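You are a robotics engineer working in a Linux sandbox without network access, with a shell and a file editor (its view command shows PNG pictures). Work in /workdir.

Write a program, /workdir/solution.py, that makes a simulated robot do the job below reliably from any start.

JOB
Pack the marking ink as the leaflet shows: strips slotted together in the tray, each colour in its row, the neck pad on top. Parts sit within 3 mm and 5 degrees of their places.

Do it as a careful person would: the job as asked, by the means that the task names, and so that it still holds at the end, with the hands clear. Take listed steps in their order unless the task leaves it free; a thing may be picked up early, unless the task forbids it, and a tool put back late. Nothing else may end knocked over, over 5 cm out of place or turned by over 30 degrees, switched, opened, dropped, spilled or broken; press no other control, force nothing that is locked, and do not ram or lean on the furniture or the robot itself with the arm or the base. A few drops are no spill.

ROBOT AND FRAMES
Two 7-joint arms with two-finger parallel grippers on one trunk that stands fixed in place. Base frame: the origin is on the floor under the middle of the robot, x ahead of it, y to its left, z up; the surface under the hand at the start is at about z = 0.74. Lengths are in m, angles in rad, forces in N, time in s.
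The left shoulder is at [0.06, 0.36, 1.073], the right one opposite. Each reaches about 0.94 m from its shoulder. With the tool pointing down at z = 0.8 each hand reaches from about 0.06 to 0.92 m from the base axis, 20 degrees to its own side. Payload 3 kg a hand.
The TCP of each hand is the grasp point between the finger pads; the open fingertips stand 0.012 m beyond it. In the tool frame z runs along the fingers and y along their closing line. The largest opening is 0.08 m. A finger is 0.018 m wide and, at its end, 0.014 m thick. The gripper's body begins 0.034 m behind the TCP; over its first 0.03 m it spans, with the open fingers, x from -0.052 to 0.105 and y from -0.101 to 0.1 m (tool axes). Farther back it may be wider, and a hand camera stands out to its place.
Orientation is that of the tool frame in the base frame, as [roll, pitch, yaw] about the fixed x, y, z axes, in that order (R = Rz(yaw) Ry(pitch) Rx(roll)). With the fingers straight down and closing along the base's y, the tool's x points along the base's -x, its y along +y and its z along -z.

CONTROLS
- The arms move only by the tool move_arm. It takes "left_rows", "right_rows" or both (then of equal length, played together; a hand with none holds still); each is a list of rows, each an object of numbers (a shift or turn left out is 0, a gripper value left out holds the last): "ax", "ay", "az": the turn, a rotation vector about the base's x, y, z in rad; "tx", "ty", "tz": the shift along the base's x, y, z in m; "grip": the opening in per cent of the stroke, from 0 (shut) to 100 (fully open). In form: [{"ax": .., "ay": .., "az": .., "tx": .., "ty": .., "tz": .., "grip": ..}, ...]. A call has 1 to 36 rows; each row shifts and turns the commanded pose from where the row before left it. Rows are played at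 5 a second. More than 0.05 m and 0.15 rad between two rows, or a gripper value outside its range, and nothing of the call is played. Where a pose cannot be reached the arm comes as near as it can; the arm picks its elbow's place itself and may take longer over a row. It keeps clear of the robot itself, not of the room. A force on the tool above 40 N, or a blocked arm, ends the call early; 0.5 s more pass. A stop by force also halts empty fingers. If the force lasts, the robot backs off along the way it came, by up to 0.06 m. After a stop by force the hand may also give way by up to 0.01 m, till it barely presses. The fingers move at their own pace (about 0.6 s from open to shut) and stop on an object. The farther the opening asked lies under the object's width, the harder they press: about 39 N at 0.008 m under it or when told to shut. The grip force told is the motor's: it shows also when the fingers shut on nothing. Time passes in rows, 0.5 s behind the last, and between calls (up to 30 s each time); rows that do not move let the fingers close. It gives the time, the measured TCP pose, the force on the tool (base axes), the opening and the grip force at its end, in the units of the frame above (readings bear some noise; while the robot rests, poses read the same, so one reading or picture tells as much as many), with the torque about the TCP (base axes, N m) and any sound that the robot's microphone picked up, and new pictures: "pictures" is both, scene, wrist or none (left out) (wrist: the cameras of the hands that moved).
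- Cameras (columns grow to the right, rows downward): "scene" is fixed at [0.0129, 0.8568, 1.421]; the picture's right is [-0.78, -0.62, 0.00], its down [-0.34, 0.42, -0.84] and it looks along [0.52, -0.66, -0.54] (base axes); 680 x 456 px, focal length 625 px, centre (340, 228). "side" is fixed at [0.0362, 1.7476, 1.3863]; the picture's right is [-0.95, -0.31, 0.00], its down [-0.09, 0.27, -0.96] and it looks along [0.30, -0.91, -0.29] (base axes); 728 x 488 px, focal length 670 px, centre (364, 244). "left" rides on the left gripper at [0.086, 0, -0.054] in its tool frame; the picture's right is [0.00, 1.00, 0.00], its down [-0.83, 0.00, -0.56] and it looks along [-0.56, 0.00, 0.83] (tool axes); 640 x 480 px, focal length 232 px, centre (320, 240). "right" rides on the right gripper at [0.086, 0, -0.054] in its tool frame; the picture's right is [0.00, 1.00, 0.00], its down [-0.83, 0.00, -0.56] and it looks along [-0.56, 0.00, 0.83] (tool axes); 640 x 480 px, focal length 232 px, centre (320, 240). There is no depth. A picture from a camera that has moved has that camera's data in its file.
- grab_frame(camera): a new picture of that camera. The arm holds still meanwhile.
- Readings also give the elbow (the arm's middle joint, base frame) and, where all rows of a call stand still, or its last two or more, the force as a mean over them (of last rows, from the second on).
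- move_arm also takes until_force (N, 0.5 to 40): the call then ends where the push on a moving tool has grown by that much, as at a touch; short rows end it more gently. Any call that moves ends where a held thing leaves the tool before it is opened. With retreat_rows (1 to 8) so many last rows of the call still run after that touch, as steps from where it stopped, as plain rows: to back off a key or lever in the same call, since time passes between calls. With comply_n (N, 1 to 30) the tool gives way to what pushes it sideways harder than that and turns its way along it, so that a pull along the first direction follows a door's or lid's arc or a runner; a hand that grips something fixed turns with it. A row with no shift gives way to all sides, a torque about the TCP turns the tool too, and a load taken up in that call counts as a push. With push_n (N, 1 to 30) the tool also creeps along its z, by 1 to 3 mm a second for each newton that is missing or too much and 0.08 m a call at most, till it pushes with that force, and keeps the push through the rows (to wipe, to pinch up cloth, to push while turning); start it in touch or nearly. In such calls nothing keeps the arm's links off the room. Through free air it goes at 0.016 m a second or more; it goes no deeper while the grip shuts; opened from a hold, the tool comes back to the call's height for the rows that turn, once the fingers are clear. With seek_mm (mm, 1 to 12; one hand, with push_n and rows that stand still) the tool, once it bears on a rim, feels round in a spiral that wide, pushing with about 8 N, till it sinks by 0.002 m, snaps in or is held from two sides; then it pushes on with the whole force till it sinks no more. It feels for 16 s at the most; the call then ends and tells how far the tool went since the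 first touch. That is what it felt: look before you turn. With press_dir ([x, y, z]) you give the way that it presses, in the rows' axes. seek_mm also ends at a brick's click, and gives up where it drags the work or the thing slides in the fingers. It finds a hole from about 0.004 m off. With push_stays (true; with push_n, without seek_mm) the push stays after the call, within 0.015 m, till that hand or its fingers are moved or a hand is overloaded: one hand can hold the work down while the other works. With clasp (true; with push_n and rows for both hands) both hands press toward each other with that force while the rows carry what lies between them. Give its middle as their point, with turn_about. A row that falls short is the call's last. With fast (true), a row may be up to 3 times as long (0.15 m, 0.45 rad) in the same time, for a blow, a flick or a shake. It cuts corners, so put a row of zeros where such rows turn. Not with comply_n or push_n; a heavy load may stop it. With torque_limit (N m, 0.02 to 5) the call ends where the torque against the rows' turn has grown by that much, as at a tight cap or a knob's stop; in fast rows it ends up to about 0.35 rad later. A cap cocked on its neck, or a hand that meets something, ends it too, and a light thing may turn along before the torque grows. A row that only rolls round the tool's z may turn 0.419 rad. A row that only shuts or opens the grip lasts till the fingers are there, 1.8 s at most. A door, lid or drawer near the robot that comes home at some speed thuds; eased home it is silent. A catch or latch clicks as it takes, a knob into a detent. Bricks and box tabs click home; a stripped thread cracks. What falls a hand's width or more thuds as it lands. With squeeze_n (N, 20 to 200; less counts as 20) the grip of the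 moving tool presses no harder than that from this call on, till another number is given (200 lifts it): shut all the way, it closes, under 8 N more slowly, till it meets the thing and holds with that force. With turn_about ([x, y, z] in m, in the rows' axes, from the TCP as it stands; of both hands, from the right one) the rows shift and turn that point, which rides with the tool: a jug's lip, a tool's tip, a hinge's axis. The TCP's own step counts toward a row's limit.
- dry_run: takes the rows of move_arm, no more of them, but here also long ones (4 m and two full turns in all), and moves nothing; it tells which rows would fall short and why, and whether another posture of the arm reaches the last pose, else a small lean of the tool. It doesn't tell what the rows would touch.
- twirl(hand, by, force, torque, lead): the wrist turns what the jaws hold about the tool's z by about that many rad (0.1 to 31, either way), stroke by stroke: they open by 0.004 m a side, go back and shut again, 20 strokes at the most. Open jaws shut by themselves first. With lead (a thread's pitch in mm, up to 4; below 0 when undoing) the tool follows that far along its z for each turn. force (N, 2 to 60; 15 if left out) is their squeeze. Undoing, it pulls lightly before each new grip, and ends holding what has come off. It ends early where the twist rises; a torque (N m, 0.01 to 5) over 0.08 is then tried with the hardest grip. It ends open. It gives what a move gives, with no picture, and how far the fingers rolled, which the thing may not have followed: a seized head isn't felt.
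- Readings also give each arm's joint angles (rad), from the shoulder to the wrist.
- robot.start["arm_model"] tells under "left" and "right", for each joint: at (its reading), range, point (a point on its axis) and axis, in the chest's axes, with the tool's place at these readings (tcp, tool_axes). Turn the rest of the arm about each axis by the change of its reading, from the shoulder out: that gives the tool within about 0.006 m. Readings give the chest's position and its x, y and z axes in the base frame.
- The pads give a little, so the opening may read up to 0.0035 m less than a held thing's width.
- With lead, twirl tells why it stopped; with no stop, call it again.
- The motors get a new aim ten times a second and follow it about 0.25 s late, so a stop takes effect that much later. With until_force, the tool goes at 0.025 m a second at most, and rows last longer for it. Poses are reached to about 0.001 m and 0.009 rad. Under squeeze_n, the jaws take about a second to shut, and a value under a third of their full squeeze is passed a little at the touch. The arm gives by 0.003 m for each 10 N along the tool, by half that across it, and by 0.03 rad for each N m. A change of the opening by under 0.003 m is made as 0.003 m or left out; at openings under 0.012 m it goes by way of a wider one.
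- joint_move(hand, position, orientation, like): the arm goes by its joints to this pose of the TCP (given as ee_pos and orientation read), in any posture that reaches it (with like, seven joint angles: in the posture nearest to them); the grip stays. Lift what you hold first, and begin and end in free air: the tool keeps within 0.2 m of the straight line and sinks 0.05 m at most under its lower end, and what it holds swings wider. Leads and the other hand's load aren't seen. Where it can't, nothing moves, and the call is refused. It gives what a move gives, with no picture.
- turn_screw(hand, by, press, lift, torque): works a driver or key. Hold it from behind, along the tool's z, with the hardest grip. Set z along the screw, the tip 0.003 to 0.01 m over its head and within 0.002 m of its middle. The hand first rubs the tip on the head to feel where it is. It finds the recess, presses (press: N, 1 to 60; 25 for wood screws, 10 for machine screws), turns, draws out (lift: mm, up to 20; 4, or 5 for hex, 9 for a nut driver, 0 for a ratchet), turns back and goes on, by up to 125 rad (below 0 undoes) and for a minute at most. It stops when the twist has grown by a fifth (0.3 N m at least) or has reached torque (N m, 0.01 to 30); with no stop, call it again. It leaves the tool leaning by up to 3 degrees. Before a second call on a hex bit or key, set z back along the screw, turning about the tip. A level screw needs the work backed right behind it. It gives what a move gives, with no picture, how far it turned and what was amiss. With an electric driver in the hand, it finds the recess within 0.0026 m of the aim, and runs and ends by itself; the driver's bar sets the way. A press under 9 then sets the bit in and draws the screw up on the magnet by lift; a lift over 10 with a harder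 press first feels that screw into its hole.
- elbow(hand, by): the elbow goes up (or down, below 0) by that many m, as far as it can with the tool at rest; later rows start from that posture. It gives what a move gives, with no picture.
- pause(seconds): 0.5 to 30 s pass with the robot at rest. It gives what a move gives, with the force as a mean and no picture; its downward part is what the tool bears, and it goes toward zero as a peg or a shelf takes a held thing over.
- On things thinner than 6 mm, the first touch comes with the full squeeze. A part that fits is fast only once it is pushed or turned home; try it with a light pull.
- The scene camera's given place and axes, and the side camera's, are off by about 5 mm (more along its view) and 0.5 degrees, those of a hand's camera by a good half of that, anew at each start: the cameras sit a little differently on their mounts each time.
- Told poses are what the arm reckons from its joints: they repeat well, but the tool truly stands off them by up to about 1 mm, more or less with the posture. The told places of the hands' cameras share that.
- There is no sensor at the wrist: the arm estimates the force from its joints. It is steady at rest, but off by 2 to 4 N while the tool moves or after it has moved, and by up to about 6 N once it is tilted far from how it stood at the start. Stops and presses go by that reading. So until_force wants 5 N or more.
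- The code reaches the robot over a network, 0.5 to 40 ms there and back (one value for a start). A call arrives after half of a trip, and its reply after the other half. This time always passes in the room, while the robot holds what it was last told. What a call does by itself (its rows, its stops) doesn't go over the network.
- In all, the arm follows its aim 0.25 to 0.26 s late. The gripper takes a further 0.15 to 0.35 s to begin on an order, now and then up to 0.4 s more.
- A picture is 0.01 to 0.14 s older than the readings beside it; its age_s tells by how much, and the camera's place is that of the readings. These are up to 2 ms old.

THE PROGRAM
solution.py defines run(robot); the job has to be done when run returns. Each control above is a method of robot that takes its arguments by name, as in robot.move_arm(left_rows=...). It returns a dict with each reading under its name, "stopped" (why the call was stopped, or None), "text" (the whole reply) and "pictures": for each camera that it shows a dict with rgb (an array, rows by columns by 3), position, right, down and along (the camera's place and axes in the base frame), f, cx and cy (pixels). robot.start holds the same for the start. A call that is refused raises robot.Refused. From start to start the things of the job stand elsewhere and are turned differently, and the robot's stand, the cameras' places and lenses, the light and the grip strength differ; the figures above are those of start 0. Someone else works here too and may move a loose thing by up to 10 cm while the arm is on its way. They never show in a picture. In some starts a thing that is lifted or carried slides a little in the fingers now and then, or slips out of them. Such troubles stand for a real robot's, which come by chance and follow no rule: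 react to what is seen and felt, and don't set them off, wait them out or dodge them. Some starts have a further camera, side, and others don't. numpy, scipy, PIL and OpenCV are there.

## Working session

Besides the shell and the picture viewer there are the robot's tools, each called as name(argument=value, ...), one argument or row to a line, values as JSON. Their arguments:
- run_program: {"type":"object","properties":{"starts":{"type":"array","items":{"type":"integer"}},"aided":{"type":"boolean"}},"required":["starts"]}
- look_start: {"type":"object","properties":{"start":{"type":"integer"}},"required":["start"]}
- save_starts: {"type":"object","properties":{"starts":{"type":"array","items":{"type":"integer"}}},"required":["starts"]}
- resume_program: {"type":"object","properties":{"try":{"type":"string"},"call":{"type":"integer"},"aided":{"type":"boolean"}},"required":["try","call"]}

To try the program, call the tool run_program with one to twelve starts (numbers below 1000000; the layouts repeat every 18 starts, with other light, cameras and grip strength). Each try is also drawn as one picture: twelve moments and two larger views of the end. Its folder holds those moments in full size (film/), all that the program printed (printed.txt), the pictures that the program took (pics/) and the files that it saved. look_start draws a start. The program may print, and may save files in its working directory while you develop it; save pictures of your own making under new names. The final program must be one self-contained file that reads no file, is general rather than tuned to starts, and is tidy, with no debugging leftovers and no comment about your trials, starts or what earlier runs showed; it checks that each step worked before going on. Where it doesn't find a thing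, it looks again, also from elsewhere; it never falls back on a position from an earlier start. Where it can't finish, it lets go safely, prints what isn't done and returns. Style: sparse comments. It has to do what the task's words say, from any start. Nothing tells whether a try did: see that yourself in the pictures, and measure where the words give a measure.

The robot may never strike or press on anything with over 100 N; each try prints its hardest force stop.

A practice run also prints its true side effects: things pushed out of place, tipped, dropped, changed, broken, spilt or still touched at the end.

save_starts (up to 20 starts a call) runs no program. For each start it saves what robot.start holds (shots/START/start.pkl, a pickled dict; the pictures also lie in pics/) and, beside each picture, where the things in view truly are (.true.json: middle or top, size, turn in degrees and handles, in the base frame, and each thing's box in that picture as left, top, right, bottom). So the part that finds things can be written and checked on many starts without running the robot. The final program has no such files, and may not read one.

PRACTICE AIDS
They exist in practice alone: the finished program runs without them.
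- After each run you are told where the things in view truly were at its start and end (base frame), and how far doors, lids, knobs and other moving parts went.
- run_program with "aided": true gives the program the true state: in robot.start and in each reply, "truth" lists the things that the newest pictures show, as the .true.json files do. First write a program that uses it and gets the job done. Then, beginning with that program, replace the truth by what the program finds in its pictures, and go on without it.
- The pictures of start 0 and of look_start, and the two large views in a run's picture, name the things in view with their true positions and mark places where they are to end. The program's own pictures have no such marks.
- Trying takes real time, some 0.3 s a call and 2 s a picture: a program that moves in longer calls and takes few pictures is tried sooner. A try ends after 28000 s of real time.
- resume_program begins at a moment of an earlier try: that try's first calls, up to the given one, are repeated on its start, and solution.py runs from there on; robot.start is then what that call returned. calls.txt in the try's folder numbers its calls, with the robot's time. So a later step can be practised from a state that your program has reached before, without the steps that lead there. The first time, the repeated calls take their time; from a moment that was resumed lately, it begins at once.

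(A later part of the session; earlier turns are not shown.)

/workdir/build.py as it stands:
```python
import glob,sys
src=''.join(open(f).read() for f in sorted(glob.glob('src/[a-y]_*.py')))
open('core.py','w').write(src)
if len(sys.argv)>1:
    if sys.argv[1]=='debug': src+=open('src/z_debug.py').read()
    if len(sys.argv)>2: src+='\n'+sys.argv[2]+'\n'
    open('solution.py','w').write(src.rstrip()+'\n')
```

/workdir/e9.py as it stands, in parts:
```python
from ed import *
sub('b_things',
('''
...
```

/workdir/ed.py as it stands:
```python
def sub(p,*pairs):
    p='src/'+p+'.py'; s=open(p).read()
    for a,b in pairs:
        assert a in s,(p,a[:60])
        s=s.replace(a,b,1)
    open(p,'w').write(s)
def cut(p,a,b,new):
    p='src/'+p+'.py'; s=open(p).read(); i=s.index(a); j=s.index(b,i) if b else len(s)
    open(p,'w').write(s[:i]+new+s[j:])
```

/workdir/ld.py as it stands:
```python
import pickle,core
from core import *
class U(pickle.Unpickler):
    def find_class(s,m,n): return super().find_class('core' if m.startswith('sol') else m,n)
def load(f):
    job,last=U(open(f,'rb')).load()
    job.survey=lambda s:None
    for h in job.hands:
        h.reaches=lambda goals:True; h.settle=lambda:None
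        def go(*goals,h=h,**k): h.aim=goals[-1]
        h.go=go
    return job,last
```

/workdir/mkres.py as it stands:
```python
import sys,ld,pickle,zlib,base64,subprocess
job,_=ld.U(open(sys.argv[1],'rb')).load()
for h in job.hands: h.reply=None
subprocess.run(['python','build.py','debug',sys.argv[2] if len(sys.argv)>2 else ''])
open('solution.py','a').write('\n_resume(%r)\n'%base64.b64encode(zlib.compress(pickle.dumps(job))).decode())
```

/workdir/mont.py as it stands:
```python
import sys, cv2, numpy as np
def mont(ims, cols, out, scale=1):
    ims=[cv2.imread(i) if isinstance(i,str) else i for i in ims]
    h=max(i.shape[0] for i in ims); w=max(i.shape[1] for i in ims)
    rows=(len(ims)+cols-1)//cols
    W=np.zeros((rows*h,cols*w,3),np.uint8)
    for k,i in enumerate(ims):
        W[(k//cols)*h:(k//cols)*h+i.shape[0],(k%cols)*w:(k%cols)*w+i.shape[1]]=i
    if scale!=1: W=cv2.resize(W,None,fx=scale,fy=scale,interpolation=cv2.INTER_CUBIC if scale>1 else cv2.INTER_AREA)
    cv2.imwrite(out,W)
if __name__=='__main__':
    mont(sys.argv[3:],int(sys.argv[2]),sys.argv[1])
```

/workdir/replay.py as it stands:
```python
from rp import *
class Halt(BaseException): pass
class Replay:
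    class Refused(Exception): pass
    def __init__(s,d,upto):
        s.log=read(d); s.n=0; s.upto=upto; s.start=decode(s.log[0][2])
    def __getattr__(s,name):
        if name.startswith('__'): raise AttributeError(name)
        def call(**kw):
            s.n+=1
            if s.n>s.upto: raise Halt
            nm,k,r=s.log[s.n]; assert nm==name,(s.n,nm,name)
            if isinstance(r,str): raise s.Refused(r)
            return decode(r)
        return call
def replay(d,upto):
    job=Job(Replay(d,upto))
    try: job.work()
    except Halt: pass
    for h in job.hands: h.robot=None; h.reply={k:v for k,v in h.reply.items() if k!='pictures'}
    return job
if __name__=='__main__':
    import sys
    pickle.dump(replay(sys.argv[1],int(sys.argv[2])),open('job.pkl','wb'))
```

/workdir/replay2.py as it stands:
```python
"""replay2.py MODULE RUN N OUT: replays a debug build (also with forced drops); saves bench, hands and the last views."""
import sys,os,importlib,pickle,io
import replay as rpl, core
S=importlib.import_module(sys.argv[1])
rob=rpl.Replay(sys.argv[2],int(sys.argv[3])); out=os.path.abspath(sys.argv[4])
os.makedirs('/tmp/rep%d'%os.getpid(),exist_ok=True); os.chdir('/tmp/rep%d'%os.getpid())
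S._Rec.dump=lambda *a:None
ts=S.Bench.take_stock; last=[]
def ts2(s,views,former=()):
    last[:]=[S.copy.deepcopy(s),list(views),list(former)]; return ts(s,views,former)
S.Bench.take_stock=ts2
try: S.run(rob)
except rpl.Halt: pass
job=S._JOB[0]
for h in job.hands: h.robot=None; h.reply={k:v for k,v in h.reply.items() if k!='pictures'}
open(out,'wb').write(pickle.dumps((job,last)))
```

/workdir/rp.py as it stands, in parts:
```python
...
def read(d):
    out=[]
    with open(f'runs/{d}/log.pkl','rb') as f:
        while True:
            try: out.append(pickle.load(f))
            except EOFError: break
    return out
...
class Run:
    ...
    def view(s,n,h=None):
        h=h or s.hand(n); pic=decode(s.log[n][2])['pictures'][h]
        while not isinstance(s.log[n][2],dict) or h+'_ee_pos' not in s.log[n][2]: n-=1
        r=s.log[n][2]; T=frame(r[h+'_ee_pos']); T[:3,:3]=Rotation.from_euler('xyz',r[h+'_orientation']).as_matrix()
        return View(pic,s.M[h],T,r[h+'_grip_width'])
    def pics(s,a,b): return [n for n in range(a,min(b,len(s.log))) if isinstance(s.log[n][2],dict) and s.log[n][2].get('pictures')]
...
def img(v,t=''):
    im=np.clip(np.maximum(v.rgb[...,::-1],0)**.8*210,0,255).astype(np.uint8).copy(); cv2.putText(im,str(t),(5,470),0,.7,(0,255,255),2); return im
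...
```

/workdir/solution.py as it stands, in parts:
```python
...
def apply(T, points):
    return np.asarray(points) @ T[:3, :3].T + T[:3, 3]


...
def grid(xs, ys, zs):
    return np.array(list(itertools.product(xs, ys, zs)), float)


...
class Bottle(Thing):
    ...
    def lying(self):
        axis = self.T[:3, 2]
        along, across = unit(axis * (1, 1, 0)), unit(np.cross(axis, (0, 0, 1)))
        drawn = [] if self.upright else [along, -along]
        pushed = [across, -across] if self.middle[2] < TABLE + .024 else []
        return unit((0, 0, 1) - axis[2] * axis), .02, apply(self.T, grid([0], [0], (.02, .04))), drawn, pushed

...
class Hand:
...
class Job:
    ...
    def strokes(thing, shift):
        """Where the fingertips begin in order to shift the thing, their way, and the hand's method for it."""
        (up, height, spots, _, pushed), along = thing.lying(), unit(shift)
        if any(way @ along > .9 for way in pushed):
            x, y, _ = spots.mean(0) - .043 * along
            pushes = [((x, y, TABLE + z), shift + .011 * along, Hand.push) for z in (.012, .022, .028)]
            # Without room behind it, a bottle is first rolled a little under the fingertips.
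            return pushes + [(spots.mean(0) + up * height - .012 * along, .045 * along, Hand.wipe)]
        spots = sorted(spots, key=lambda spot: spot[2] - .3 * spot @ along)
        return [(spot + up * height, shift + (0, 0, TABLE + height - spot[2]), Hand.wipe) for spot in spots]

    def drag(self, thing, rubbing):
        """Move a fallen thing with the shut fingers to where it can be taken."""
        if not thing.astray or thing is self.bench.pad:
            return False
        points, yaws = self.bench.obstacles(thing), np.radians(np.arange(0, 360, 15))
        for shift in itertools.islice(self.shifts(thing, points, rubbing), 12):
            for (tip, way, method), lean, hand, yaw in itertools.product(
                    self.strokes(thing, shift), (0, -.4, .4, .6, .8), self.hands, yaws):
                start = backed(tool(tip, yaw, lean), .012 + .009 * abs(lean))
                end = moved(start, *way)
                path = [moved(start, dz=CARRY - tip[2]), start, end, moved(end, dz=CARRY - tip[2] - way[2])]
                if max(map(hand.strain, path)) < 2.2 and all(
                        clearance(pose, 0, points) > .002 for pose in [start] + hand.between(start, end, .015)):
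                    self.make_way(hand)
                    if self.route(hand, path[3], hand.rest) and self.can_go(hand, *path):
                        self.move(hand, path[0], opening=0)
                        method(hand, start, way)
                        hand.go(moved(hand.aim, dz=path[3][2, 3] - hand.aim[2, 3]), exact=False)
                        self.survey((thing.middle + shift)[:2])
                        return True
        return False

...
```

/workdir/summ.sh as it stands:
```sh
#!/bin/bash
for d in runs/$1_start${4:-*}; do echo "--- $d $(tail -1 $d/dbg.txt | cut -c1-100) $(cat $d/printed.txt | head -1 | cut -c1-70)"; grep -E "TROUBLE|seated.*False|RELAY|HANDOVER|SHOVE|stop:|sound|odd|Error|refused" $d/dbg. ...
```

```bash
cd /workdir && python - <<'E'
from ed import *
sub('f_job',
("return pushes + [(spots.mean(0) + up * height - .012 * along, .045 * along, Hand.wipe)]",
 "return pushes + [(spot + up * height - .012 * along, .045 * along, Hand.wipe) for spot in spots]"),
("(0, -.4, .4, .6, .8), self.hands, yaws)","(0, -.2, -.4, .4, .6, .8), self.hands, yaws)"))
sub('b_things',("apply(self.T, grid([0], [0], (.02, .04))), drawn, pushed","apply(self.T, grid([0], [0], (.025, .045))), drawn, pushed"))
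E
python build.py; python replay2.py sol048 048_start427 313 /tmp/s427.pkl >/dev/null; python mkres.py /tmp/s427.pkl "_UPTO=14"; cp solution.py sol049.py; sed -n '312,315p' runs/048_start427/calls.txt
```

```text
312 596.9 s dry_run
313 599.8 s move_arm
314 619.2 s move_arm
315 622.4 s move_arm
```

resume_program(
  try="048_start427",
  call=313,
  aided=true,
)

```text
start 427: the program ran to its end; ended at 1055 s after 187 calls; force stops 0; side effects: none; picture: runs/049_start427/film.png
truly, at the start (base frame, m): bottle tray middle [0.673, 0.014, 0.775], turned -96.0 degrees; long strip middle [0.706, 0.28, 0.785], turned -83.0 degrees; long strip middle [0.746, 0.285, 0.785], turned -83.0 degrees; short strip middle [0.587, 0.266, 0.785], turned -83.0 degrees; short strip middle [0.627, 0.271, 0.785], turned -83.0 degrees; short strip middle [0.666, 0.276, 0.785], turned -83.0 degrees; black marking ink bottle middle [0.637, -0.251, 0.788], turned -164.0 degrees; black marking ink bottle middle [0.808, -0.309, 0.788], turned -82.0 degrees; black marking ink bottle middle [0.54, -0.32, 0.788], turned -140.0 degrees; blue marking ink bottle middle [0.703, -0.336, 0.788], turned 57.0 degrees; blue marking ink bottle middle [0.544, -0.432, 0.788], turned 100.0 degrees; blue marking ink bottle middle [0.374, -0.335, 0.788], turned 121.0 degrees; red marking ink bottle middle [0.468, -0.319, 0.788], turned 15.0 degrees; red marking ink bottle middle [0.803, -0.048, 0.788], turned -41.0 degrees; red marking ink bottle middle [0.517, -0.158, 0.788], turned 23.0 degrees; green marking ink bottle middle [0.433, -0.221, 0.788], turned -43.0 degrees
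truly, at the end (base frame, m): bottle tray middle [0.672, 0.012, 0.775], turned -96.0 degrees; long strip middle [0.649, 0.014, 0.777], turned -96.0 degrees; long strip middle [0.696, 0.009, 0.777], turned -96.0 degrees; short strip middle [0.678, 0.058, 0.777], turned -6.0 degrees; short strip middle [0.673, 0.011, 0.777], turned -6.0 degrees; short strip middle [0.667, -0.035, 0.777], turned -6.0 degrees; black marking ink bottle middle [0.679, 0.083, 0.792], turned -133.0 degrees; black marking ink bottle middle [0.727, 0.077, 0.792], turned -59.0 degrees; black marking ink bottle middle [0.632, 0.088, 0.792], turned -105.0 degrees; blue marking ink bottle middle [0.627, 0.041, 0.792], turned 95.0 degrees; blue marking ink bottle middle [0.722, 0.03, 0.792], turned 155.0 degrees; blue marking ink bottle middle [0.675, 0.035, 0.792], turned 152.0 degrees; red marking ink bottle middle [0.67, -0.012, 0.792], turned 46.0 degrees; red marking ink bottle middle [0.715, -0.016, 0.792], turned -83.0 degrees; red marking ink bottle middle [0.622, -0.007, 0.792], turned 16.0 degrees; green marking ink bottle middle [0.433, -0.221, 0.788], turned -43.0 degrees
```

```bash
cd /workdir && ./summ.sh 049 150 40 | grep -v "drag SHOVE\|make_room RELAY"
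```

```text
--- runs/049_start427 END 187 1055.4 
5 613s wipe SHOVE way [-10.0 -43.9 0.0]
42 688s [red m [0.791 -0.047 0.759] -103.0 90] seen red0.789,-0.048!z0.760,t90,h-12
47 721s wipe SHOVE way [-9.6 -44.0 0.0]
70 773s [red m [0.788 -0.067 0.759] 78.0 90] seen red0.786,-0.068!z0.759,t90,h-12
75 796s wipe SHOVE way [-9.5 -44.0 0.0]
98 841s [red m [0.784 -0.087 0.759] 78.0 90] seen red0.783,-0.088!z0.759,t90,h-12
103 864s wipe SHOVE way [-9.6 -44.0 0.0]
127 915s [red m [0.78 -0.11 0.759] 78.0 90] seen red0.779,-0.110!z0.760,t90,h-12
133 938s push SHOVE way [-17.2 -79.2 0.0]
156 983s [red m [0.763 -0.173 0.759] 75.0 90] seen red0.762,-0.173!z0.760,t90,h-15
178 1035s HO right s0.32 c0.28 h78 cost 0.0 true [2.5 0.0 -0.2] tilt 31
```

```bash
cd /workdir && python build.py debug "_DROPS={'strip':.35,'pad':.4}; _MAX=3; _PAD=[1]" && cp solution.py sol050.py
```

```text
(no output)
```

run_program(
  starts=[432,433,434,435,436,438,439,440],
  aided=true,
)

```text
start 432: the program ran to its end; ended at 680 s after 354 calls; force stops 0; side effects: none; picture: runs/050_start432/film.png
truly, at the start (base frame, m): bottle tray middle [0.623, 0.145, 0.775], turned 7.0 degrees; long strip middle [0.591, 0.471, 0.785], turned -93.0 degrees; long strip middle [0.631, 0.469, 0.785], turned -93.0 degrees; short strip middle [0.471, 0.478, 0.785], turned -93.0 degrees; short strip middle [0.511, 0.476, 0.785], turned -93.0 degrees; short strip middle [0.551, 0.473, 0.785], turned -93.0 degrees; black marking ink bottle middle [0.359, -0.192, 0.788], turned 108.0 degrees; black marking ink bottle middle [0.641, -0.145, 0.788], turned 147.0 degrees; black marking ink bottle middle [0.541, -0.025, 0.788], turned 42.0 degrees; blue marking ink bottle middle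 [0.56, -0.262, 0.788], turned 59.0 degrees; blue marking ink bottle middle [0.434, -0.04, 0.788], turned 154.0 degrees; blue marking ink bottle middle [0.755, -0.304, 0.788], turned 13.0 degrees; red marking ink bottle middle [0.347, -0.057, 0.788], turned -23.0 degrees; red marking ink bottle middle [0.818, -0.098, 0.788], turned 54.0 degrees; red marking ink bottle middle [0.562, -0.11, 0.788], turned -119.0 degrees; green marking ink bottle middle [0.69, -0.242, 0.788], turned -178.0 degrees
truly, at the end (base frame, m): bottle tray middle [0.625, 0.146, 0.775], turned 7.0 degrees; long strip middle [0.623, 0.169, 0.777], turned -173.0 degrees; long strip middle [0.628, 0.122, 0.777], turned -173.0 degrees; short strip middle [0.578, 0.14, 0.777], turned 97.0 degrees; short strip middle [0.625, 0.145, 0.777], turned 96.0 degrees; short strip middle [0.672, 0.151, 0.777], turned 97.0 degrees; black marking ink bottle middle [0.701, 0.107, 0.792], turned 145.0 degrees; black marking ink bottle middle [0.697, 0.154, 0.792], turned 131.0 degrees; black marking ink bottle middle [0.69, 0.201, 0.792], turned 64.0 degrees; blue marking ink bottle middle [0.643, 0.195, 0.792], turned 73.0 degrees; blue marking ink bottle middle [0.654, 0.101, 0.792], turned 176.0 degrees; blue marking ink bottle middle [0.649, 0.15, 0.792], turned 58.0 degrees; red marking ink bottle middle [0.607, 0.095, 0.792], turned -9.0 degrees; red marking ink bottle middle [0.596, 0.191, 0.792], turned 83.0 degrees; red marking ink bottle middle [0.603, 0.143, 0.792], turned -98.0 degrees; green marking ink bottle middle [0.55, 0.185, 0.792], turned -135.0 degrees

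start 433: the program ran to its end; ended at 1143 s after 617 calls; force stops 0; side effects: none; picture: runs/050_start433/film.png
truly, at the start (base frame, m): bottle tray middle [0.534, 0.176, 0.775], turned 109.0 degrees; long strip middle [0.485, 0.413, 0.785], turned -99.0 degrees; long strip middle [0.524, 0.407, 0.785], turned -99.0 degrees; short strip middle [0.366, 0.432, 0.785], turned -99.0 degrees; short strip middle [0.406, 0.426, 0.785], turned -99.0 degrees; short strip middle [0.445, 0.419, 0.785], turned -99.0 degrees; black marking ink bottle middle [0.497, -0.114, 0.788], turned -147.0 degrees; black marking ink bottle middle [0.653, -0.106, 0.788], turned -15.0 degrees; black marking ink bottle middle [0.758, -0.188, 0.788], turned -43.0 degrees; blue marking ink bottle middle [0.641, -0.32, 0.788], turned -115.0 degrees; blue marking ink bottle middle [0.357, -0.202, 0.788], turned -44.0 degrees; blue marking ink bottle middle [0.508, -0.214, 0.788], turned -109.0 degrees; red marking ink bottle middle [0.251, -0.143, 0.788], turned -19.0 degrees; red marking ink bottle middle [0.496, -0.021, 0.788], turned -143.0 degrees; red marking ink bottle middle [0.346, -0.101, 0.788], turned -117.0 degrees; green marking ink bottle middle [0.569, -0.064, 0.788], turned 81.0 degrees
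truly, at the end (base frame, m): bottle tray middle [0.535, 0.176, 0.775], turned 109.0 degrees; long strip middle [0.513, 0.168, 0.777], turned 109.0 degrees; long strip middle [0.557, 0.184, 0.777], turned 109.0 degrees; short strip middle [0.55, 0.131, 0.777], turned 19.0 degrees; short strip middle [0.535, 0.176, 0.777], turned 19.0 degrees; short strip middle [0.52, 0.22, 0.777], turned -161.0 degrees; black marking ink bottle middle [0.512, 0.242, 0.792], turned -120.0 degrees; black marking ink bottle middle [0.468, 0.226, 0.792], turned 19.0 degrees; black marking ink bottle middle [0.556, 0.258, 0.792], turned -9.0 degrees; blue marking ink bottle middle [0.527, 0.197, 0.792], turned -59.0 degrees; blue marking ink bottle middle [0.572, 0.214, 0.792], turned -10.0 degrees; blue marking ink bottle middle [0.483, 0.182, 0.792], turned -60.0 degrees; red marking ink bottle middle [0.499, 0.139, 0.792], turned 22.0 degrees; red marking ink bottle middle [0.587, 0.168, 0.792], turned -132.0 degrees; red marking ink bottle middle [0.543, 0.152, 0.792], turned -83.0 degrees; green marking ink bottle middle [0.602, 0.125, 0.792], turned 92.0 degrees

start 434: the program ran to its end; ended at 597 s after 332 calls; force stops 0; side effects: none; picture: runs/050_start434/film.png
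truly, at the start (base frame, m): bottle tray middle [0.732, 0.082, 0.775], turned -87.0 degrees; long strip middle [0.775, 0.384, 0.785], turned -85.0 degrees; long strip middle [0.815, 0.387, 0.785], turned -85.0 degrees; short strip middle [0.656, 0.374, 0.785], turned -85.0 degrees; short strip middle [0.696, 0.377, 0.785], turned -85.0 degrees; short strip middle [0.736, 0.38, 0.785], turned -85.0 degrees; black marking ink bottle middle [0.466, -0.072, 0.788], turned -43.0 degrees; black marking ink bottle middle [0.763, -0.214, 0.788], turned -179.0 degrees; black marking ink bottle middle [0.476, -0.171, 0.788], turned 8.0 degrees; blue marking ink bottle middle [0.853, 0.051, 0.788], turned 23.0 degrees; blue marking ink bottle middle [0.531, 0.012, 0.788], turned -134.0 degrees; blue marking ink bottle middle [0.567, -0.246, 0.788], turned -170.0 degrees; red marking ink bottle middle [0.668, -0.091, 0.788], turned 23.0 degrees; red marking ink bottle middle [0.593, -0.121, 0.788], turned 21.0 degrees; red marking ink bottle middle [0.918, -0.154, 0.788], turned 88.0 degrees; green marking ink bottle middle [0.665, -0.17, 0.788], turned -39.0 degrees
truly, at the end (base frame, m): bottle tray middle [0.737, 0.081, 0.775], turned -87.0 degrees; long strip middle [0.713, 0.08, 0.777], turned -87.0 degrees; long strip middle [0.76, 0.083, 0.777], turned -87.0 degrees; short strip middle [0.734, 0.128, 0.777], turned 3.0 degrees; short strip middle [0.737, 0.081, 0.777], turned 3.0 degrees; short strip middle [0.739, 0.034, 0.777], turned 3.0 degrees; black marking ink bottle middle [0.734, 0.152, 0.792], turned -17.0 degrees; black marking ink bottle middle [0.78, 0.155, 0.792], turned -116.0 degrees; black marking ink bottle middle [0.687, 0.15, 0.792], turned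 41.0 degrees; blue marking ink bottle middle [0.736, 0.105, 0.792], turned 93.0 degrees; blue marking ink bottle middle [0.689, 0.102, 0.792], turned -139.0 degrees; blue marking ink bottle middle [0.784, 0.107, 0.792], turned -168.0 degrees; red marking ink bottle middle [0.738, 0.058, 0.792], turned 18.0 degrees; red marking ink bottle middle [0.692, 0.055, 0.792], turned 24.0 degrees; red marking ink bottle middle [0.785, 0.061, 0.792], turned 101.0 degrees; green marking ink bottle middle [0.741, 0.012, 0.792], turned -6.0 degrees

start 435: the program ran to its end; ended at 784 s after 412 calls; force stops 0; side effects: none; picture: runs/050_start435/film.png
truly, at the start (base frame, m): bottle tray middle [0.747, 0.009, 0.775], turned 91.0 degrees; long strip middle [0.756, 0.256, 0.785], turned -101.0 degrees; long strip middle [0.795, 0.248, 0.785], turned -101.0 degrees; short strip middle [0.638, 0.278, 0.785], turned -101.0 degrees; short strip middle [0.677, 0.271, 0.785], turned -101.0 degrees; short strip middle [0.717, 0.263, 0.785], turned -101.0 degrees; black marking ink bottle middle [0.819, -0.318, 0.788], turned 95.0 degrees; black marking ink bottle middle [0.468, -0.313, 0.788], turned -71.0 degrees; black marking ink bottle middle [0.663, -0.312, 0.788], turned 111.0 degrees; blue marking ink bottle middle [0.754, -0.222, 0.788], turned -138.0 degrees; blue marking ink bottle middle [0.682, -0.395, 0.788], turned -55.0 degrees; blue marking ink bottle middle [0.441, -0.146, 0.788], turned 95.0 degrees; red marking ink bottle middle [0.585, -0.16, 0.788], turned 175.0 degrees; red marking ink bottle middle [0.515, -0.155, 0.788], turned 156.0 degrees; red marking ink bottle middle [0.416, -0.233, 0.788], turned 112.0 degrees; green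 marking ink bottle middle [0.825, -0.235, 0.788], turned 32.0 degrees
truly, at the end (base frame, m): bottle tray middle [0.748, 0.007, 0.775], turned 91.0 degrees; long strip middle [0.771, 0.008, 0.777], turned -89.0 degrees; long strip middle [0.724, 0.006, 0.777], turned -88.0 degrees; short strip middle [0.749, -0.04, 0.777], turned 1.0 degrees; short strip middle [0.748, 0.007, 0.777], turned 1.0 degrees; short strip middle [0.747, 0.054, 0.777], turned 2.0 degrees; black marking ink bottle middle [0.794, 0.08, 0.792], turned 124.0 degrees; black marking ink bottle middle [0.699, 0.076, 0.792], turned -32.0 degrees; black marking ink bottle middle [0.744, 0.078, 0.792], turned -57.0 degrees; blue marking ink bottle middle [0.794, 0.034, 0.792], turned -24.0 degrees; blue marking ink bottle middle [0.748, 0.031, 0.792], turned -8.0 degrees; blue marking ink bottle middle [0.7, 0.03, 0.792], turned 111.0 degrees; red marking ink bottle middle [0.702, -0.016, 0.792], turned -161.0 degrees; red marking ink bottle middle [0.748, -0.015, 0.792], turned -180.0 degrees; red marking ink bottle middle [0.795, -0.015, 0.792], turned 136.0 degrees; green marking ink bottle middle [0.797, -0.062, 0.792], turned 71.0 degrees

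start 436: the program ran to its end; ended at 1144 s after 579 calls; force stops 1, the hardest at 40 N; side effects: none; picture: runs/050_start436/film.png
truly, at the start (base frame, m): bottle tray middle [0.557, -0.044, 0.775], turned -84.0 degrees; long strip middle [0.451, 0.238, 0.785], turned -63.0 degrees; long strip middle [0.487, 0.256, 0.785], turned -63.0 degrees; short strip middle [0.344, 0.184, 0.785], turned -63.0 degrees; short strip middle [0.379, 0.202, 0.785], turned -63.0 degrees; short strip middle [0.415, 0.22, 0.785], turned -63.0 degrees; black marking ink bottle middle [0.688, -0.032, 0.788], turned -136.0 degrees; black marking ink bottle middle [0.516, -0.275, 0.788], turned 121.0 degrees; black marking ink bottle middle [0.62, -0.207, 0.788], turned -74.0 degrees; blue marking ink bottle middle [0.68, -0.117, 0.788], turned -78.0 degrees; blue marking ink bottle middle [0.512, -0.349, 0.788], turned -15.0 degrees; blue marking ink bottle middle [0.549, -0.205, 0.788], turned 22.0 degrees; red marking ink bottle middle [0.629, -0.449, 0.788], turned -136.0 degrees; red marking ink bottle middle [0.44, -0.301, 0.788], turned -5.0 degrees; red marking ink bottle middle [0.447, -0.417, 0.788], turned 86.0 degrees; green marking ink bottle middle [0.691, -0.201, 0.788], turned -10.0 degrees
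truly, at the end (base frame, m): bottle tray middle [0.559, -0.044, 0.775], turned -83.0 degrees; long strip middle [0.536, -0.047, 0.777], turned -83.0 degrees; long strip middle [0.583, -0.041, 0.777], turned -83.0 degrees; short strip middle [0.565, -0.091, 0.777], turned 7.0 degrees; short strip middle [0.554, 0.003, 0.777], turned 7.0 degrees; short strip middle [0.559, -0.044, 0.777], turned 7.0 degrees; black marking ink bottle middle [0.505, 0.019, 0.792], turned -144.0 degrees; black marking ink bottle middle [0.552, 0.025, 0.792], turned 151.0 degrees; black marking ink bottle middle [0.599, 0.031, 0.792], turned -51.0 degrees; blue marking ink bottle middle [0.512, -0.027, 0.792], turned -49.0 degrees; blue marking ink bottle middle [0.556, -0.022, 0.792], turned 37.0 degrees; blue marking ink bottle middle [0.603, -0.015, 0.792], turned 60.0 degrees; red marking ink bottle middle [0.609, -0.063, 0.792], turned -77.0 degrees; red marking ink bottle middle [0.562, -0.068, 0.792], turned 39.0 degrees; red marking ink bottle middle [0.517, -0.074, 0.792], turned 146.0 degrees; green marking ink bottle middle [0.522, -0.12, 0.792], turned 27.0 degrees

start 438: the program ran to its end; ended at 823 s after 453 calls; force stops 0; side effects: none; picture: runs/050_start438/film.png
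truly, at the start (base frame, m): bottle tray middle [0.582, 0.04, 0.775], turned -91.0 degrees; long strip middle [0.504, 0.272, 0.785], turned -89.0 degrees; long strip middle [0.544, 0.273, 0.785], turned -89.0 degrees; short strip middle [0.384, 0.269, 0.785], turned -89.0 degrees; short strip middle [0.424, 0.27, 0.785], turned -89.0 degrees; short strip middle [0.464, 0.271, 0.785], turned -89.0 degrees; black marking ink bottle middle [0.64, -0.181, 0.788], turned 89.0 degrees; black marking ink bottle middle [0.483, -0.38, 0.788], turned -173.0 degrees; black marking ink bottle middle [0.389, -0.125, 0.788], turned 103.0 degrees; blue marking ink bottle middle [0.499, -0.153, 0.788], turned -124.0 degrees; blue marking ink bottle middle [0.7, -0.248, 0.788], turned 74.0 degrees; blue marking ink bottle middle [0.435, -0.304, 0.788], turned -86.0 degrees; red marking ink bottle middle [0.573, -0.241, 0.788], turned -36.0 degrees; red marking ink bottle middle [0.737, 0.084, 0.788], turned 30.0 degrees; red marking ink bottle middle [0.688, -0.443, 0.788], turned -172.0 degrees; green marking ink bottle middle [0.37, -0.269, 0.788], turned 157.0 degrees
truly, at the end (base frame, m): bottle tray middle [0.584, 0.04, 0.775], turned -91.0 degrees; long strip middle [0.608, 0.039, 0.777], turned -91.0 degrees; long strip middle [0.561, 0.04, 0.777], turned -92.0 degrees; short strip middle [0.583, -0.007, 0.777], turned 179.0 degrees; short strip middle [0.586, 0.087, 0.777], turned -1.0 degrees; short strip middle [0.585, 0.04, 0.777], turned -1.0 degrees; black marking ink bottle middle [0.586, 0.111, 0.792], turned 118.0 degrees; black marking ink bottle middle [0.633, 0.109, 0.792], turned -137.0 degrees; black marking ink bottle middle [0.54, 0.112, 0.792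], turned 109.0 degrees; blue marking ink bottle middle [0.631, 0.062, 0.792], turned -103.0 degrees; blue marking ink bottle middle [0.585, 0.064, 0.792], turned 111.0 degrees; blue marking ink bottle middle [0.538, 0.066, 0.792], turned -50.0 degrees; red marking ink bottle middle [0.584, 0.016, 0.792], turned -6.0 degrees; red marking ink bottle middle [0.632, 0.015, 0.792], turned 6.0 degrees; red marking ink bottle middle [0.536, 0.018, 0.792], turned -121.0 degrees; green marking ink bottle middle [0.583, -0.031, 0.792], turned 178.0 degrees

start 439: the program ran to its end; ended at 652 s after 367 calls; force stops 0; side effects: none; picture: runs/050_start439/film.png
truly, at the start (base frame, m): bottle tray middle [0.586, 0.184, 0.775], turned 43.0 degrees; long strip middle [0.563, 0.423, 0.785], turned -83.0 degrees; long strip middle [0.603, 0.427, 0.785], turned -83.0 degrees; short strip middle [0.444, 0.409, 0.785], turned -83.0 degrees; short strip middle [0.484, 0.413, 0.785], turned -83.0 degrees; short strip middle [0.523, 0.418, 0.785], turned -83.0 degrees; black marking ink bottle middle [0.752, -0.054, 0.788], turned -125.0 degrees; black marking ink bottle middle [0.806, -0.169, 0.788], turned 95.0 degrees; black marking ink bottle middle [0.719, -0.148, 0.788], turned -157.0 degrees; blue marking ink bottle middle [0.641, 0.011, 0.788], turned 89.0 degrees; blue marking ink bottle middle [0.459, -0.027, 0.788], turned 109.0 degrees; blue marking ink bottle middle [0.337, -0.133, 0.788], turned -144.0 degrees; red marking ink bottle middle [0.626, -0.289, 0.788], turned -174.0 degrees; red marking ink bottle middle [0.56, -0.101, 0.788], turned -87.0 degrees; red marking ink bottle middle [0.46, -0.141, 0.788], turned 165.0 degrees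; green marking ink bottle middle [0.581, 0.001, 0.788], turned 94.0 degrees
truly, at the end (base frame, m): bottle tray middle [0.587, 0.184, 0.775], turned 42.0 degrees; long strip middle [0.603, 0.166, 0.777], turned -138.0 degrees; long strip middle [0.572, 0.201, 0.777], turned 42.0 degrees; short strip middle [0.622, 0.215, 0.777], turned -48.0 degrees; short strip middle [0.588, 0.184, 0.777], turned -48.0 degrees; short strip middle [0.553, 0.152, 0.777], turned -48.0 degrees; black marking ink bottle middle [0.607, 0.266, 0.792], turned -135.0 degrees; black marking ink bottle middle [0.64, 0.23, 0.792], turned 144.0 degrees; black marking ink bottle middle [0.67, 0.197, 0.792], turned 43.0 degrees; blue marking ink bottle middle [0.605, 0.199, 0.792], turned 116.0 degrees; blue marking ink bottle middle [0.637, 0.165, 0.792], turned 152.0 degrees; blue marking ink bottle middle [0.572, 0.233, 0.792], turned -86.0 degrees; red marking ink bottle middle [0.6, 0.133, 0.792], turned -94.0 degrees; red marking ink bottle middle [0.57, 0.169, 0.792], turned -45.0 degrees; red marking ink bottle middle [0.538, 0.202, 0.792], turned -145.0 degrees; green marking ink bottle middle [0.503, 0.172, 0.792], turned 106.0 degrees

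start 440: the program ran to its end; ended at 470 s after 187 calls; force stops 0; side effects: none; picture: runs/050_start440/film.png
truly, at the start (base frame, m): bottle tray middle [0.559, 0.04, 0.775], turned -84.0 degrees; long strip middle [0.45, 0.26, 0.785], turned -85.0 degrees; long strip middle [0.49, 0.264, 0.785], turned -85.0 degrees; short strip middle [0.33, 0.249, 0.785], turned -85.0 degrees; short strip middle [0.37, 0.253, 0.785], turned -85.0 degrees; short strip middle [0.41, 0.256, 0.785], turned -85.0 degrees; black marking ink bottle middle [0.69, -0.083, 0.788], turned 157.0 degrees; black marking ink bottle middle [0.386, -0.1, 0.788], turned 170.0 degrees; black marking ink bottle middle [0.819, -0.193, 0.788], turned -3.0 degrees; blue marking ink bottle middle [0.574, -0.402, 0.788], turned -81.0 degrees; blue marking ink bottle middle [0.539, -0.179, 0.788], turned -70.0 degrees; blue marking ink bottle middle [0.42, -0.253, 0.788], turned 165.0 degrees; red marking ink bottle middle [0.537, -0.102, 0.788], turned -180.0 degrees; red marking ink bottle middle [0.624, -0.11, 0.788], turned 8.0 degrees; red marking ink bottle middle [0.464, -0.148, 0.788], turned 164.0 degrees; green marking ink bottle middle [0.741, -0.176, 0.788], turned 120.0 degrees
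truly, at the end (base frame, m): bottle tray middle [0.56, 0.039, 0.775], turned -84.0 degrees; long strip middle [0.537, 0.036, 0.777], turned -84.0 degrees; long strip middle [0.583, 0.042, 0.777], turned -84.0 degrees; short strip middle [0.33, 0.249, 0.785], turned -84.0 degrees; short strip middle [0.37, 0.252, 0.785], turned -84.0 degrees; short strip middle [0.445, 0.157, 0.764], turned -1.0 degrees; black marking ink bottle middle [0.69, -0.083, 0.788], turned 157.0 degrees; black marking ink bottle middle [0.386, -0.1, 0.788], turned 170.0 degrees; black marking ink bottle middle [0.819, -0.193, 0.788], turned -3.0 degrees; blue marking ink bottle middle [0.574, -0.402, 0.788], turned -81.0 degrees; blue marking ink bottle middle [0.539, -0.179, 0.788], turned -70.0 degrees; blue marking ink bottle middle [0.42, -0.253, 0.788], turned 165.0 degrees; red marking ink bottle middle [0.537, -0.102, 0.788], turned -180.0 degrees; red marking ink bottle middle [0.624, -0.11, 0.788], turned 8.0 degrees; red marking ink bottle middle [0.464, -0.148, 0.788], turned 164.0 degrees; green marking ink bottle middle [0.741, -0.176, 0.788], turned 120.0 degrees
Stopped, since no hand can take the short strip. Not packed: 3 x short strip, 3 x black bottle, 3 x blue bottle, 3 x red bottle, 3 x green bottle, 1 x neck pad
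```

```bash
cd /workdir && grep -c "FORCED DROP" runs/050_*/dbg.txt | cut -d_ -f2 | tr '\n' ' '; echo; grep -h "!! " runs/050_*/dbg.txt | grep -v "forced drop" | cut -d' ' -f5- | cut -c1-70 | sort | uniq -c | sort -rn; ./summ.sh 050 150 80 440 | tail -9; grep -n -B3 -A2 "40 N" runs/050_start436/dbg.txt | cut -c1-170; ./summ.sh 050 130 80 433 | tail -22
```

```text
start432/dbg.txt:2 start433/dbg.txt:3 start434/dbg.txt:1 start435/dbg.txt:2 start436/dbg.txt:2 start438/dbg.txt:3 start439/dbg.txt:1 start440/dbg.txt:1 
      3 make_room no hand can take the short strip
      1 step the arm fell short
      1 put stopped in row 6 (left hand): the held thing left the tool; the co
      1 put stopped in row 22 (left hand): the held thing left the tool; the c
--- runs/050_start440 END 187 469.7 Stopped, since no hand can take the short strip. Not packed: 3 x short
FORCED DROP 58 short strip 6 16
89 162s [short [0.445 0.157 0.764] -1.0 46] seen sho0.445,0.158!z0.766,t44,h-91
!! 89 161.5 make_room no hand can take the short strip
138 302s [short [0.445 0.157 0.764] -1.0 46] seen sho0.444,0.158!z0.766,t44,h-91
!! 138 301.8 make_room no hand can take the short strip
186 440s [short [0.445 0.157 0.764] -1.0 46] seen sho0.444,0.158!z0.766,t44,h-92
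!! 186 439.6 make_room no hand can take the short strip
94-180 364s drag SHOVE True (0,) {}
95-180 364s make_room RELAY room for sho0.314,0.172!z0.763,t130,h-154
96-184 384s feel 20.7 F[-1.3, -0.8, -1.4]
97:   stop: 187 388.2 stopped in row 1 (left hand): the force on the tool passed its limit at 40 N (the readings are from 
98-187 388s wipe SHOVE way [38.3 -92.4 -10.1]
99-193 403s locate tray (0.5594,-0.0443,0.7400,-83.1) s0.97 c0.00 h739
178 344s wipe SHOVE way [0.0 40.0 -10.9]
203 393s [short [0.328 0.448 0.76] -100.0 125] seen sho0.327,0.449!z0.762,t127,h170
203 393s drag SHOVE True 0 {}
203 393s make_room RELAY room for sho0.329,0.439!z0.764,t131,h171
208 412s wipe SHOVE way [0.0 40.0 -10.1]
254 500s [short [0.316 0.473 0.741] -109.0 90] seen sho0.317,0.473!z0.743,t91,h161
254 500s drag SHOVE True 0 {}
254 500s make_room RELAY room for sho0.327,0.449!z0.762,t127,h170
259 521s wipe SHOVE way [15.3 37.0 -1.5]
284 569s [short [0.325 0.493 0.741] -109.0 90] seen sho0.325,0.494!z0.742,t91,h161
284 569s drag SHOVE True 0 {}
284 569s make_room RELAY room for sho0.317,0.473!z0.743,t91,h161
289 583s wipe SHOVE way [15.3 37.0 -0.4]
334 662s [short [0.333 0.519 0.741] -111.0 90] seen sho0.334,0.519!z0.742,t91,h159
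334 662s drag SHOVE True 0 {}
334 662s make_room RELAY room for sho0.325,0.494!z0.742,t91,h161
355 711s HO left s0.14 c0.76 h75 cost 3.0 true [0.8 0.2 0.8] tilt 93
370 731s HO right s0.41 c0.23 h254 cost 0.0 true [0.3 0.4 0.4] tilt 41
FORCED DROP 558 neck pad 1 4
566 1059s [] seen  pad 0.3335,0.1388,0.7400,80.9
FORCED PAD 586 slip 52
595 1107s [] seen  pad 0.5359,0.1756,0.8100,-71.0
```

```bash
cd /workdir && python replay2.py sol050 050_start440 89 /tmp/w5.pkl >/dev/null; python t97.py /tmp/w5.pkl | sed 's/np.float64//g'; python - <<'E'
from rp import *
R=Run('050_start436')
for n in range(182,189):
    name,kw,r=R.log[n]
    if name=='move_arm': print(n,{k:(len(v) if isinstance(v,list) else v) for k,v in kw.items()},np.round(r['left_ee_pos'],3),np.round(r['left_orientation'],2),np.round(r['left_contact_force'],1),(r['stopped'] or '')[:50])
a=[img(R.view(n),n) for n in R.pics(168,180)[:3]]
R=Run('050_start440')
mont(a+[img(R.view(n),n) for n in R.pics(66,80)[:3]],3,'v/a.png')
E
```

```text
[('tray', array([0.559, 0.039]), -84), ('strip rack', array([0.41 , 0.256]), -84), ('neck pad', array([0.359, 0.052]), 91), ('leaflet', array([0.711, 0.119]), -1)] [0.445 0.158 0.766]
[(-12, 2.8, 'pack', 2.0), (-14, 2.8, 'pack', 1.7), (-16, 2.8, 'pack', 2.2), (-21, 2.8, 'hold', 3), (-22, 3.1, 'lift', 5), (-22, 3.1, 'lift', 5), (-22, 3.1, 'lift', 5), (-22, 3.1, 'lift', 5)]
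0 []
0.4 [(-0.0, -0.13)]
   [-0.   -0.13] [2880, 2051, 0, 0] -0.0059
182 {'left_rows': 28} [0.326 0.111 0.872] [-3.14 -0.   -3.14] [0.6 0.  1. ] 
183 {'left_rows': 4} [0.326 0.109 0.79 ] [3.14 0.   3.14] [ 0.4  1.5 -1.6] 
184 {'left_rows': 2, 'until_force': 6} [0.326 0.11  0.774] [3.14 0.   3.14] [-1.3 -0.8 -1.4] stopped in row 1 (left hand): the force on the too
185 {'left_rows': 6, 'push_n': 7} [0.343 0.067 0.767] [ 3.14  0.   -3.14] [-1.4 -0.9 -0.7] 
186 {'left_rows': 6, 'push_n': 7} [0.36  0.024 0.752] [3.14 0.   3.14] [ 0.1  0.5 -0.2] 
187 {'left_rows': 1, 'push_n': 7} [0.362 0.021 0.752] [3.14 0.   3.14] [ 0.2  0.7 -1.2] stopped in row 1 (left hand): the force on the too
188 {'left_rows': 4} [0.362 0.021 0.871] [3.14 0.   3.14] [-2.6 -1.6  0.4] 
```

View /workdir/v/a.png

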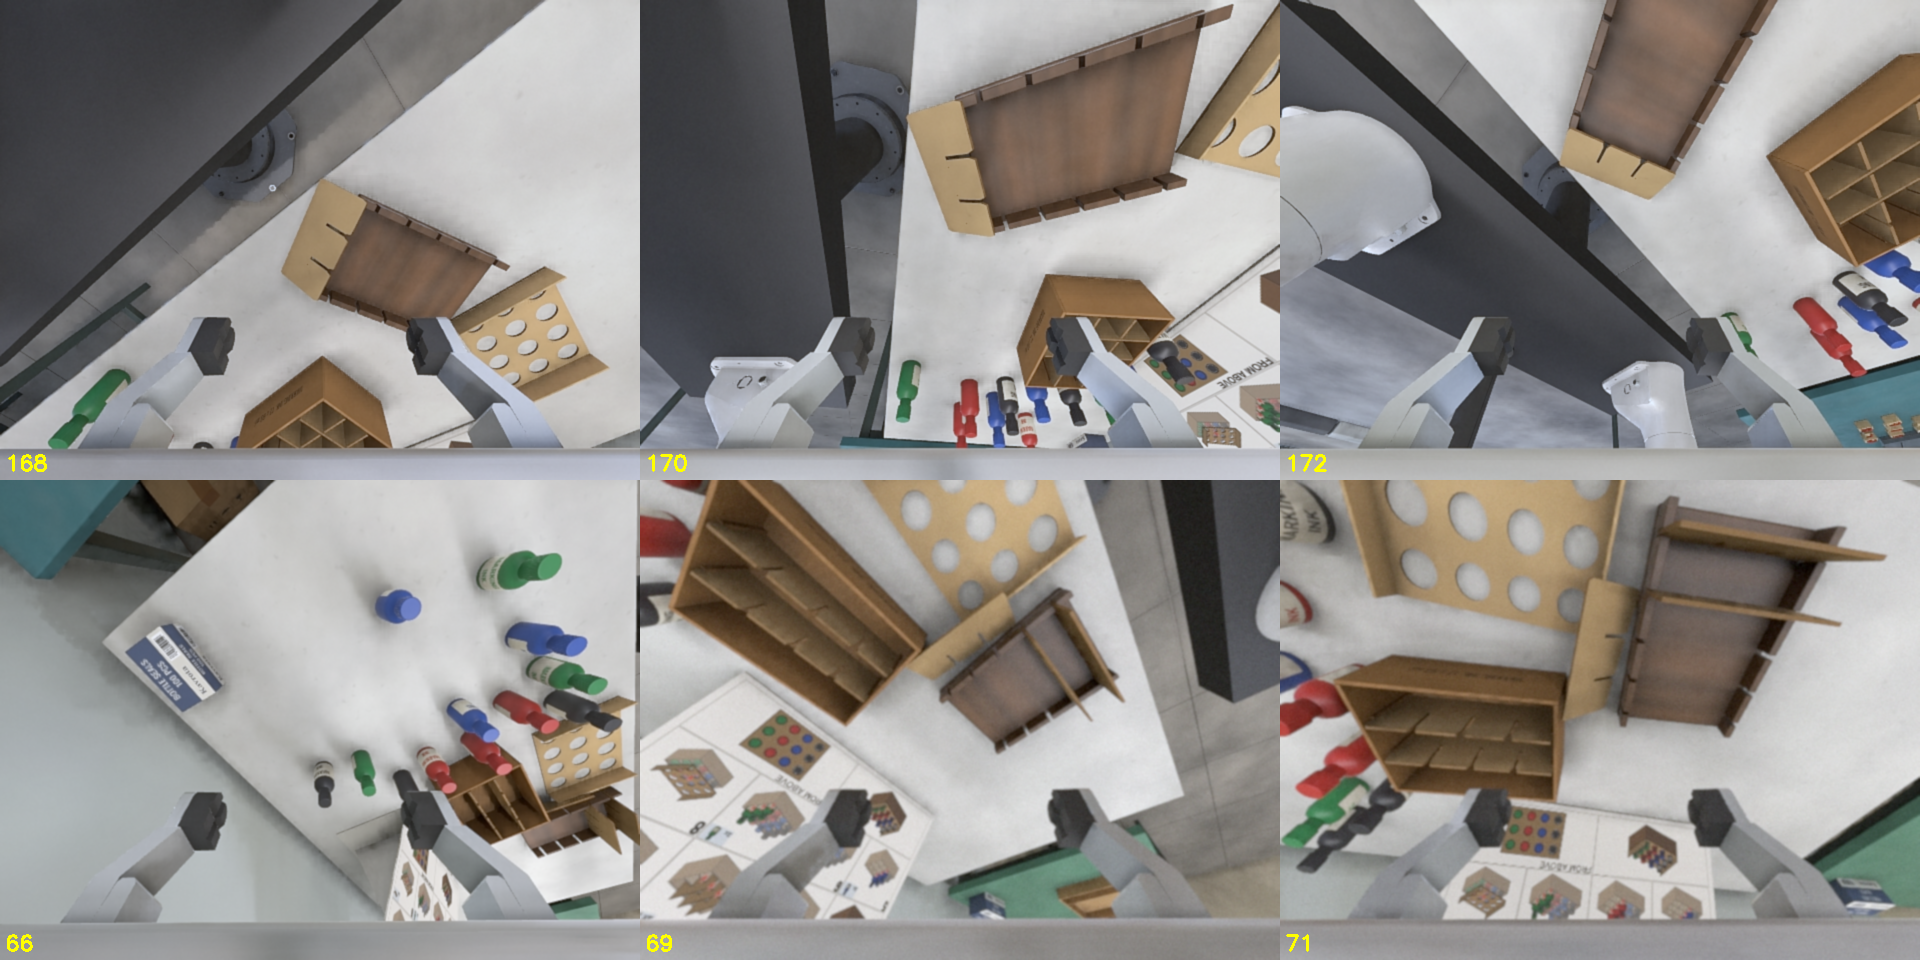

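```bash
cd /workdir && python - <<'E'
from rp import *
R=Run('050_start436')
for n in (185,186,187): print(n,R.log[n][2]['clock'],R.log[n][1]['left_rows'][0].values(),R.log[n][2]['text'][:620].replace('\n',' | '),'\n')
import glob,re
tot=st=0
for d in glob.glob('runs/0[2-5]*/dbg.txt'):
    L=open(d).read().split('\n')
    for a,b in zip(L,L[1:]):
        if 'wipe SHOVE' in b:
            tot+=1
            if '40 N' in a: st+=1; print(d,a[:50],b)
print(tot,st)
E
```

```text
185 385.6 dict_values([0.002943718710500698, -0.0071067656347022085, 0.0, 0.0, 0.0, -1.708035422500241e-17]) clock: 385.6 | left_ee_pos: [0.3431, 0.0669, 0.7674] | left_orientation: [3.138, 0.0, -3.14] | left_contact_force: [-1.4, -0.9, -0.7] | left_wrist_torque: [0.11, -0.17, -0.13] | left_grip_width: 0.0 | left_grip_force: 18.4 | left_joint angles: [-0.853, -1.145, 1.932, 2.517, 1.59, 1.019, -0.154] | left_elbow: [-0.079, 0.083, 1.177] | right_ee_pos: [0.3303, -0.5, 1.12] | right_orientation: [-3.141, 0.0, 3.142] | right_contact_force: [1.2, 0.5, 0.4] | right_wrist_torque: [-0.16, 0.02, 0.0] | right_grip_width: 0.08 | right_grip_force: 0.0 | right_joint angles: [-0.953, -0.89, 0.377, 2.649, 0.297, 1.358, -0.775] | right_elbow: [-0.03, -0.182, 1.3311 

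186 387.3 dict_values([0.0029437187105006424, -0.007106765634702195, 0.0, 0.0, 0.0, -1.7080354225002397e-17]) clock: 387.3 | left_ee_pos: [0.3605, 0.0237, 0.7525] | left_orientation: [3.138, 0.0, 3.141] | left_contact_force: [0.1, 0.5, -0.2] | left_wrist_torque: [-0.02, 0.03, -0.26] | left_grip_width: 0.0 | left_grip_force: 18.1 | left_joint angles: [-0.935, -1.189, 1.977, 2.372, 1.571, 1.019, -0.086] | left_elbow: [-0.06, 0.0691, 1.1611] | right_ee_pos: [0.3303, -0.5, 1.12] | right_orientation: [-3.141, 0.0, 3.142] | right_contact_force: [1.5, 2.2, -0.1] | right_wrist_torque: [-0.31, 0.03, -0.01] | right_grip_width: 0.08 | right_grip_force: 0.1 | right_joint angles: [-0.953, -0.89, 0.377, 2.649, 0.297, 1.358, -0.775] | right_elbow: [-0.03, -0.182, 1.3 

187 388.2 dict_values([0.002943718710500698, -0.007106765634702195, 0.0, 0.0, 0.0, -1.7080354225002397e-17]) clock: 388.2 | left_ee_pos: [0.3616, 0.0207, 0.7523] | left_orientation: [3.14, 0.0, 3.141] | left_contact_force: [0.2, 0.7, -1.2] | left_wrist_torque: [-0.06, 0.0, -0.18] | left_grip_width: 0.0008 | left_grip_force: 0.8 | left_joint angles: [-0.941, -1.189, 1.977, 2.363, 1.569, 1.021, -0.082] | left_elbow: [-0.059, 0.0689, 1.1602] | right_ee_pos: [0.3303, -0.5001, 1.12] | right_orientation: [3.14, 0.0, 3.142] | right_contact_force: [0.7, 1.7, -1.7] | right_wrist_torque: [-0.29, -0.07, -0.03] | right_grip_width: 0.08 | right_grip_force: 0.0 | right_joint angles: [-0.953, -0.89, 0.375, 2.649, 0.297, 1.358, -0.775] | right_elbow: [-0.0301, -0.182 

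runs/041_start261/dbg.txt    stop: 80 168.4 stopped in row 13 (right hand):  80 168s wipe SHOVE way [-100.0 0.0 -0.0]
runs/039_start262/dbg.txt    stop: 108 245.3 stopped in row 28 (left hand):  108 245s wipe SHOVE way [-198.0 -198.0 -0.0]
runs/050_start436/dbg.txt    stop: 187 388.2 stopped in row 1 (left hand): t 187 388s wipe SHOVE way [38.3 -92.4 -10.1]
runs/046_start419/dbg.txt    stop: 324 683.2 stopped in row 24 (right hand): 324 683s wipe SHOVE way [52.1 -182.7 -0.0]
59 4
```

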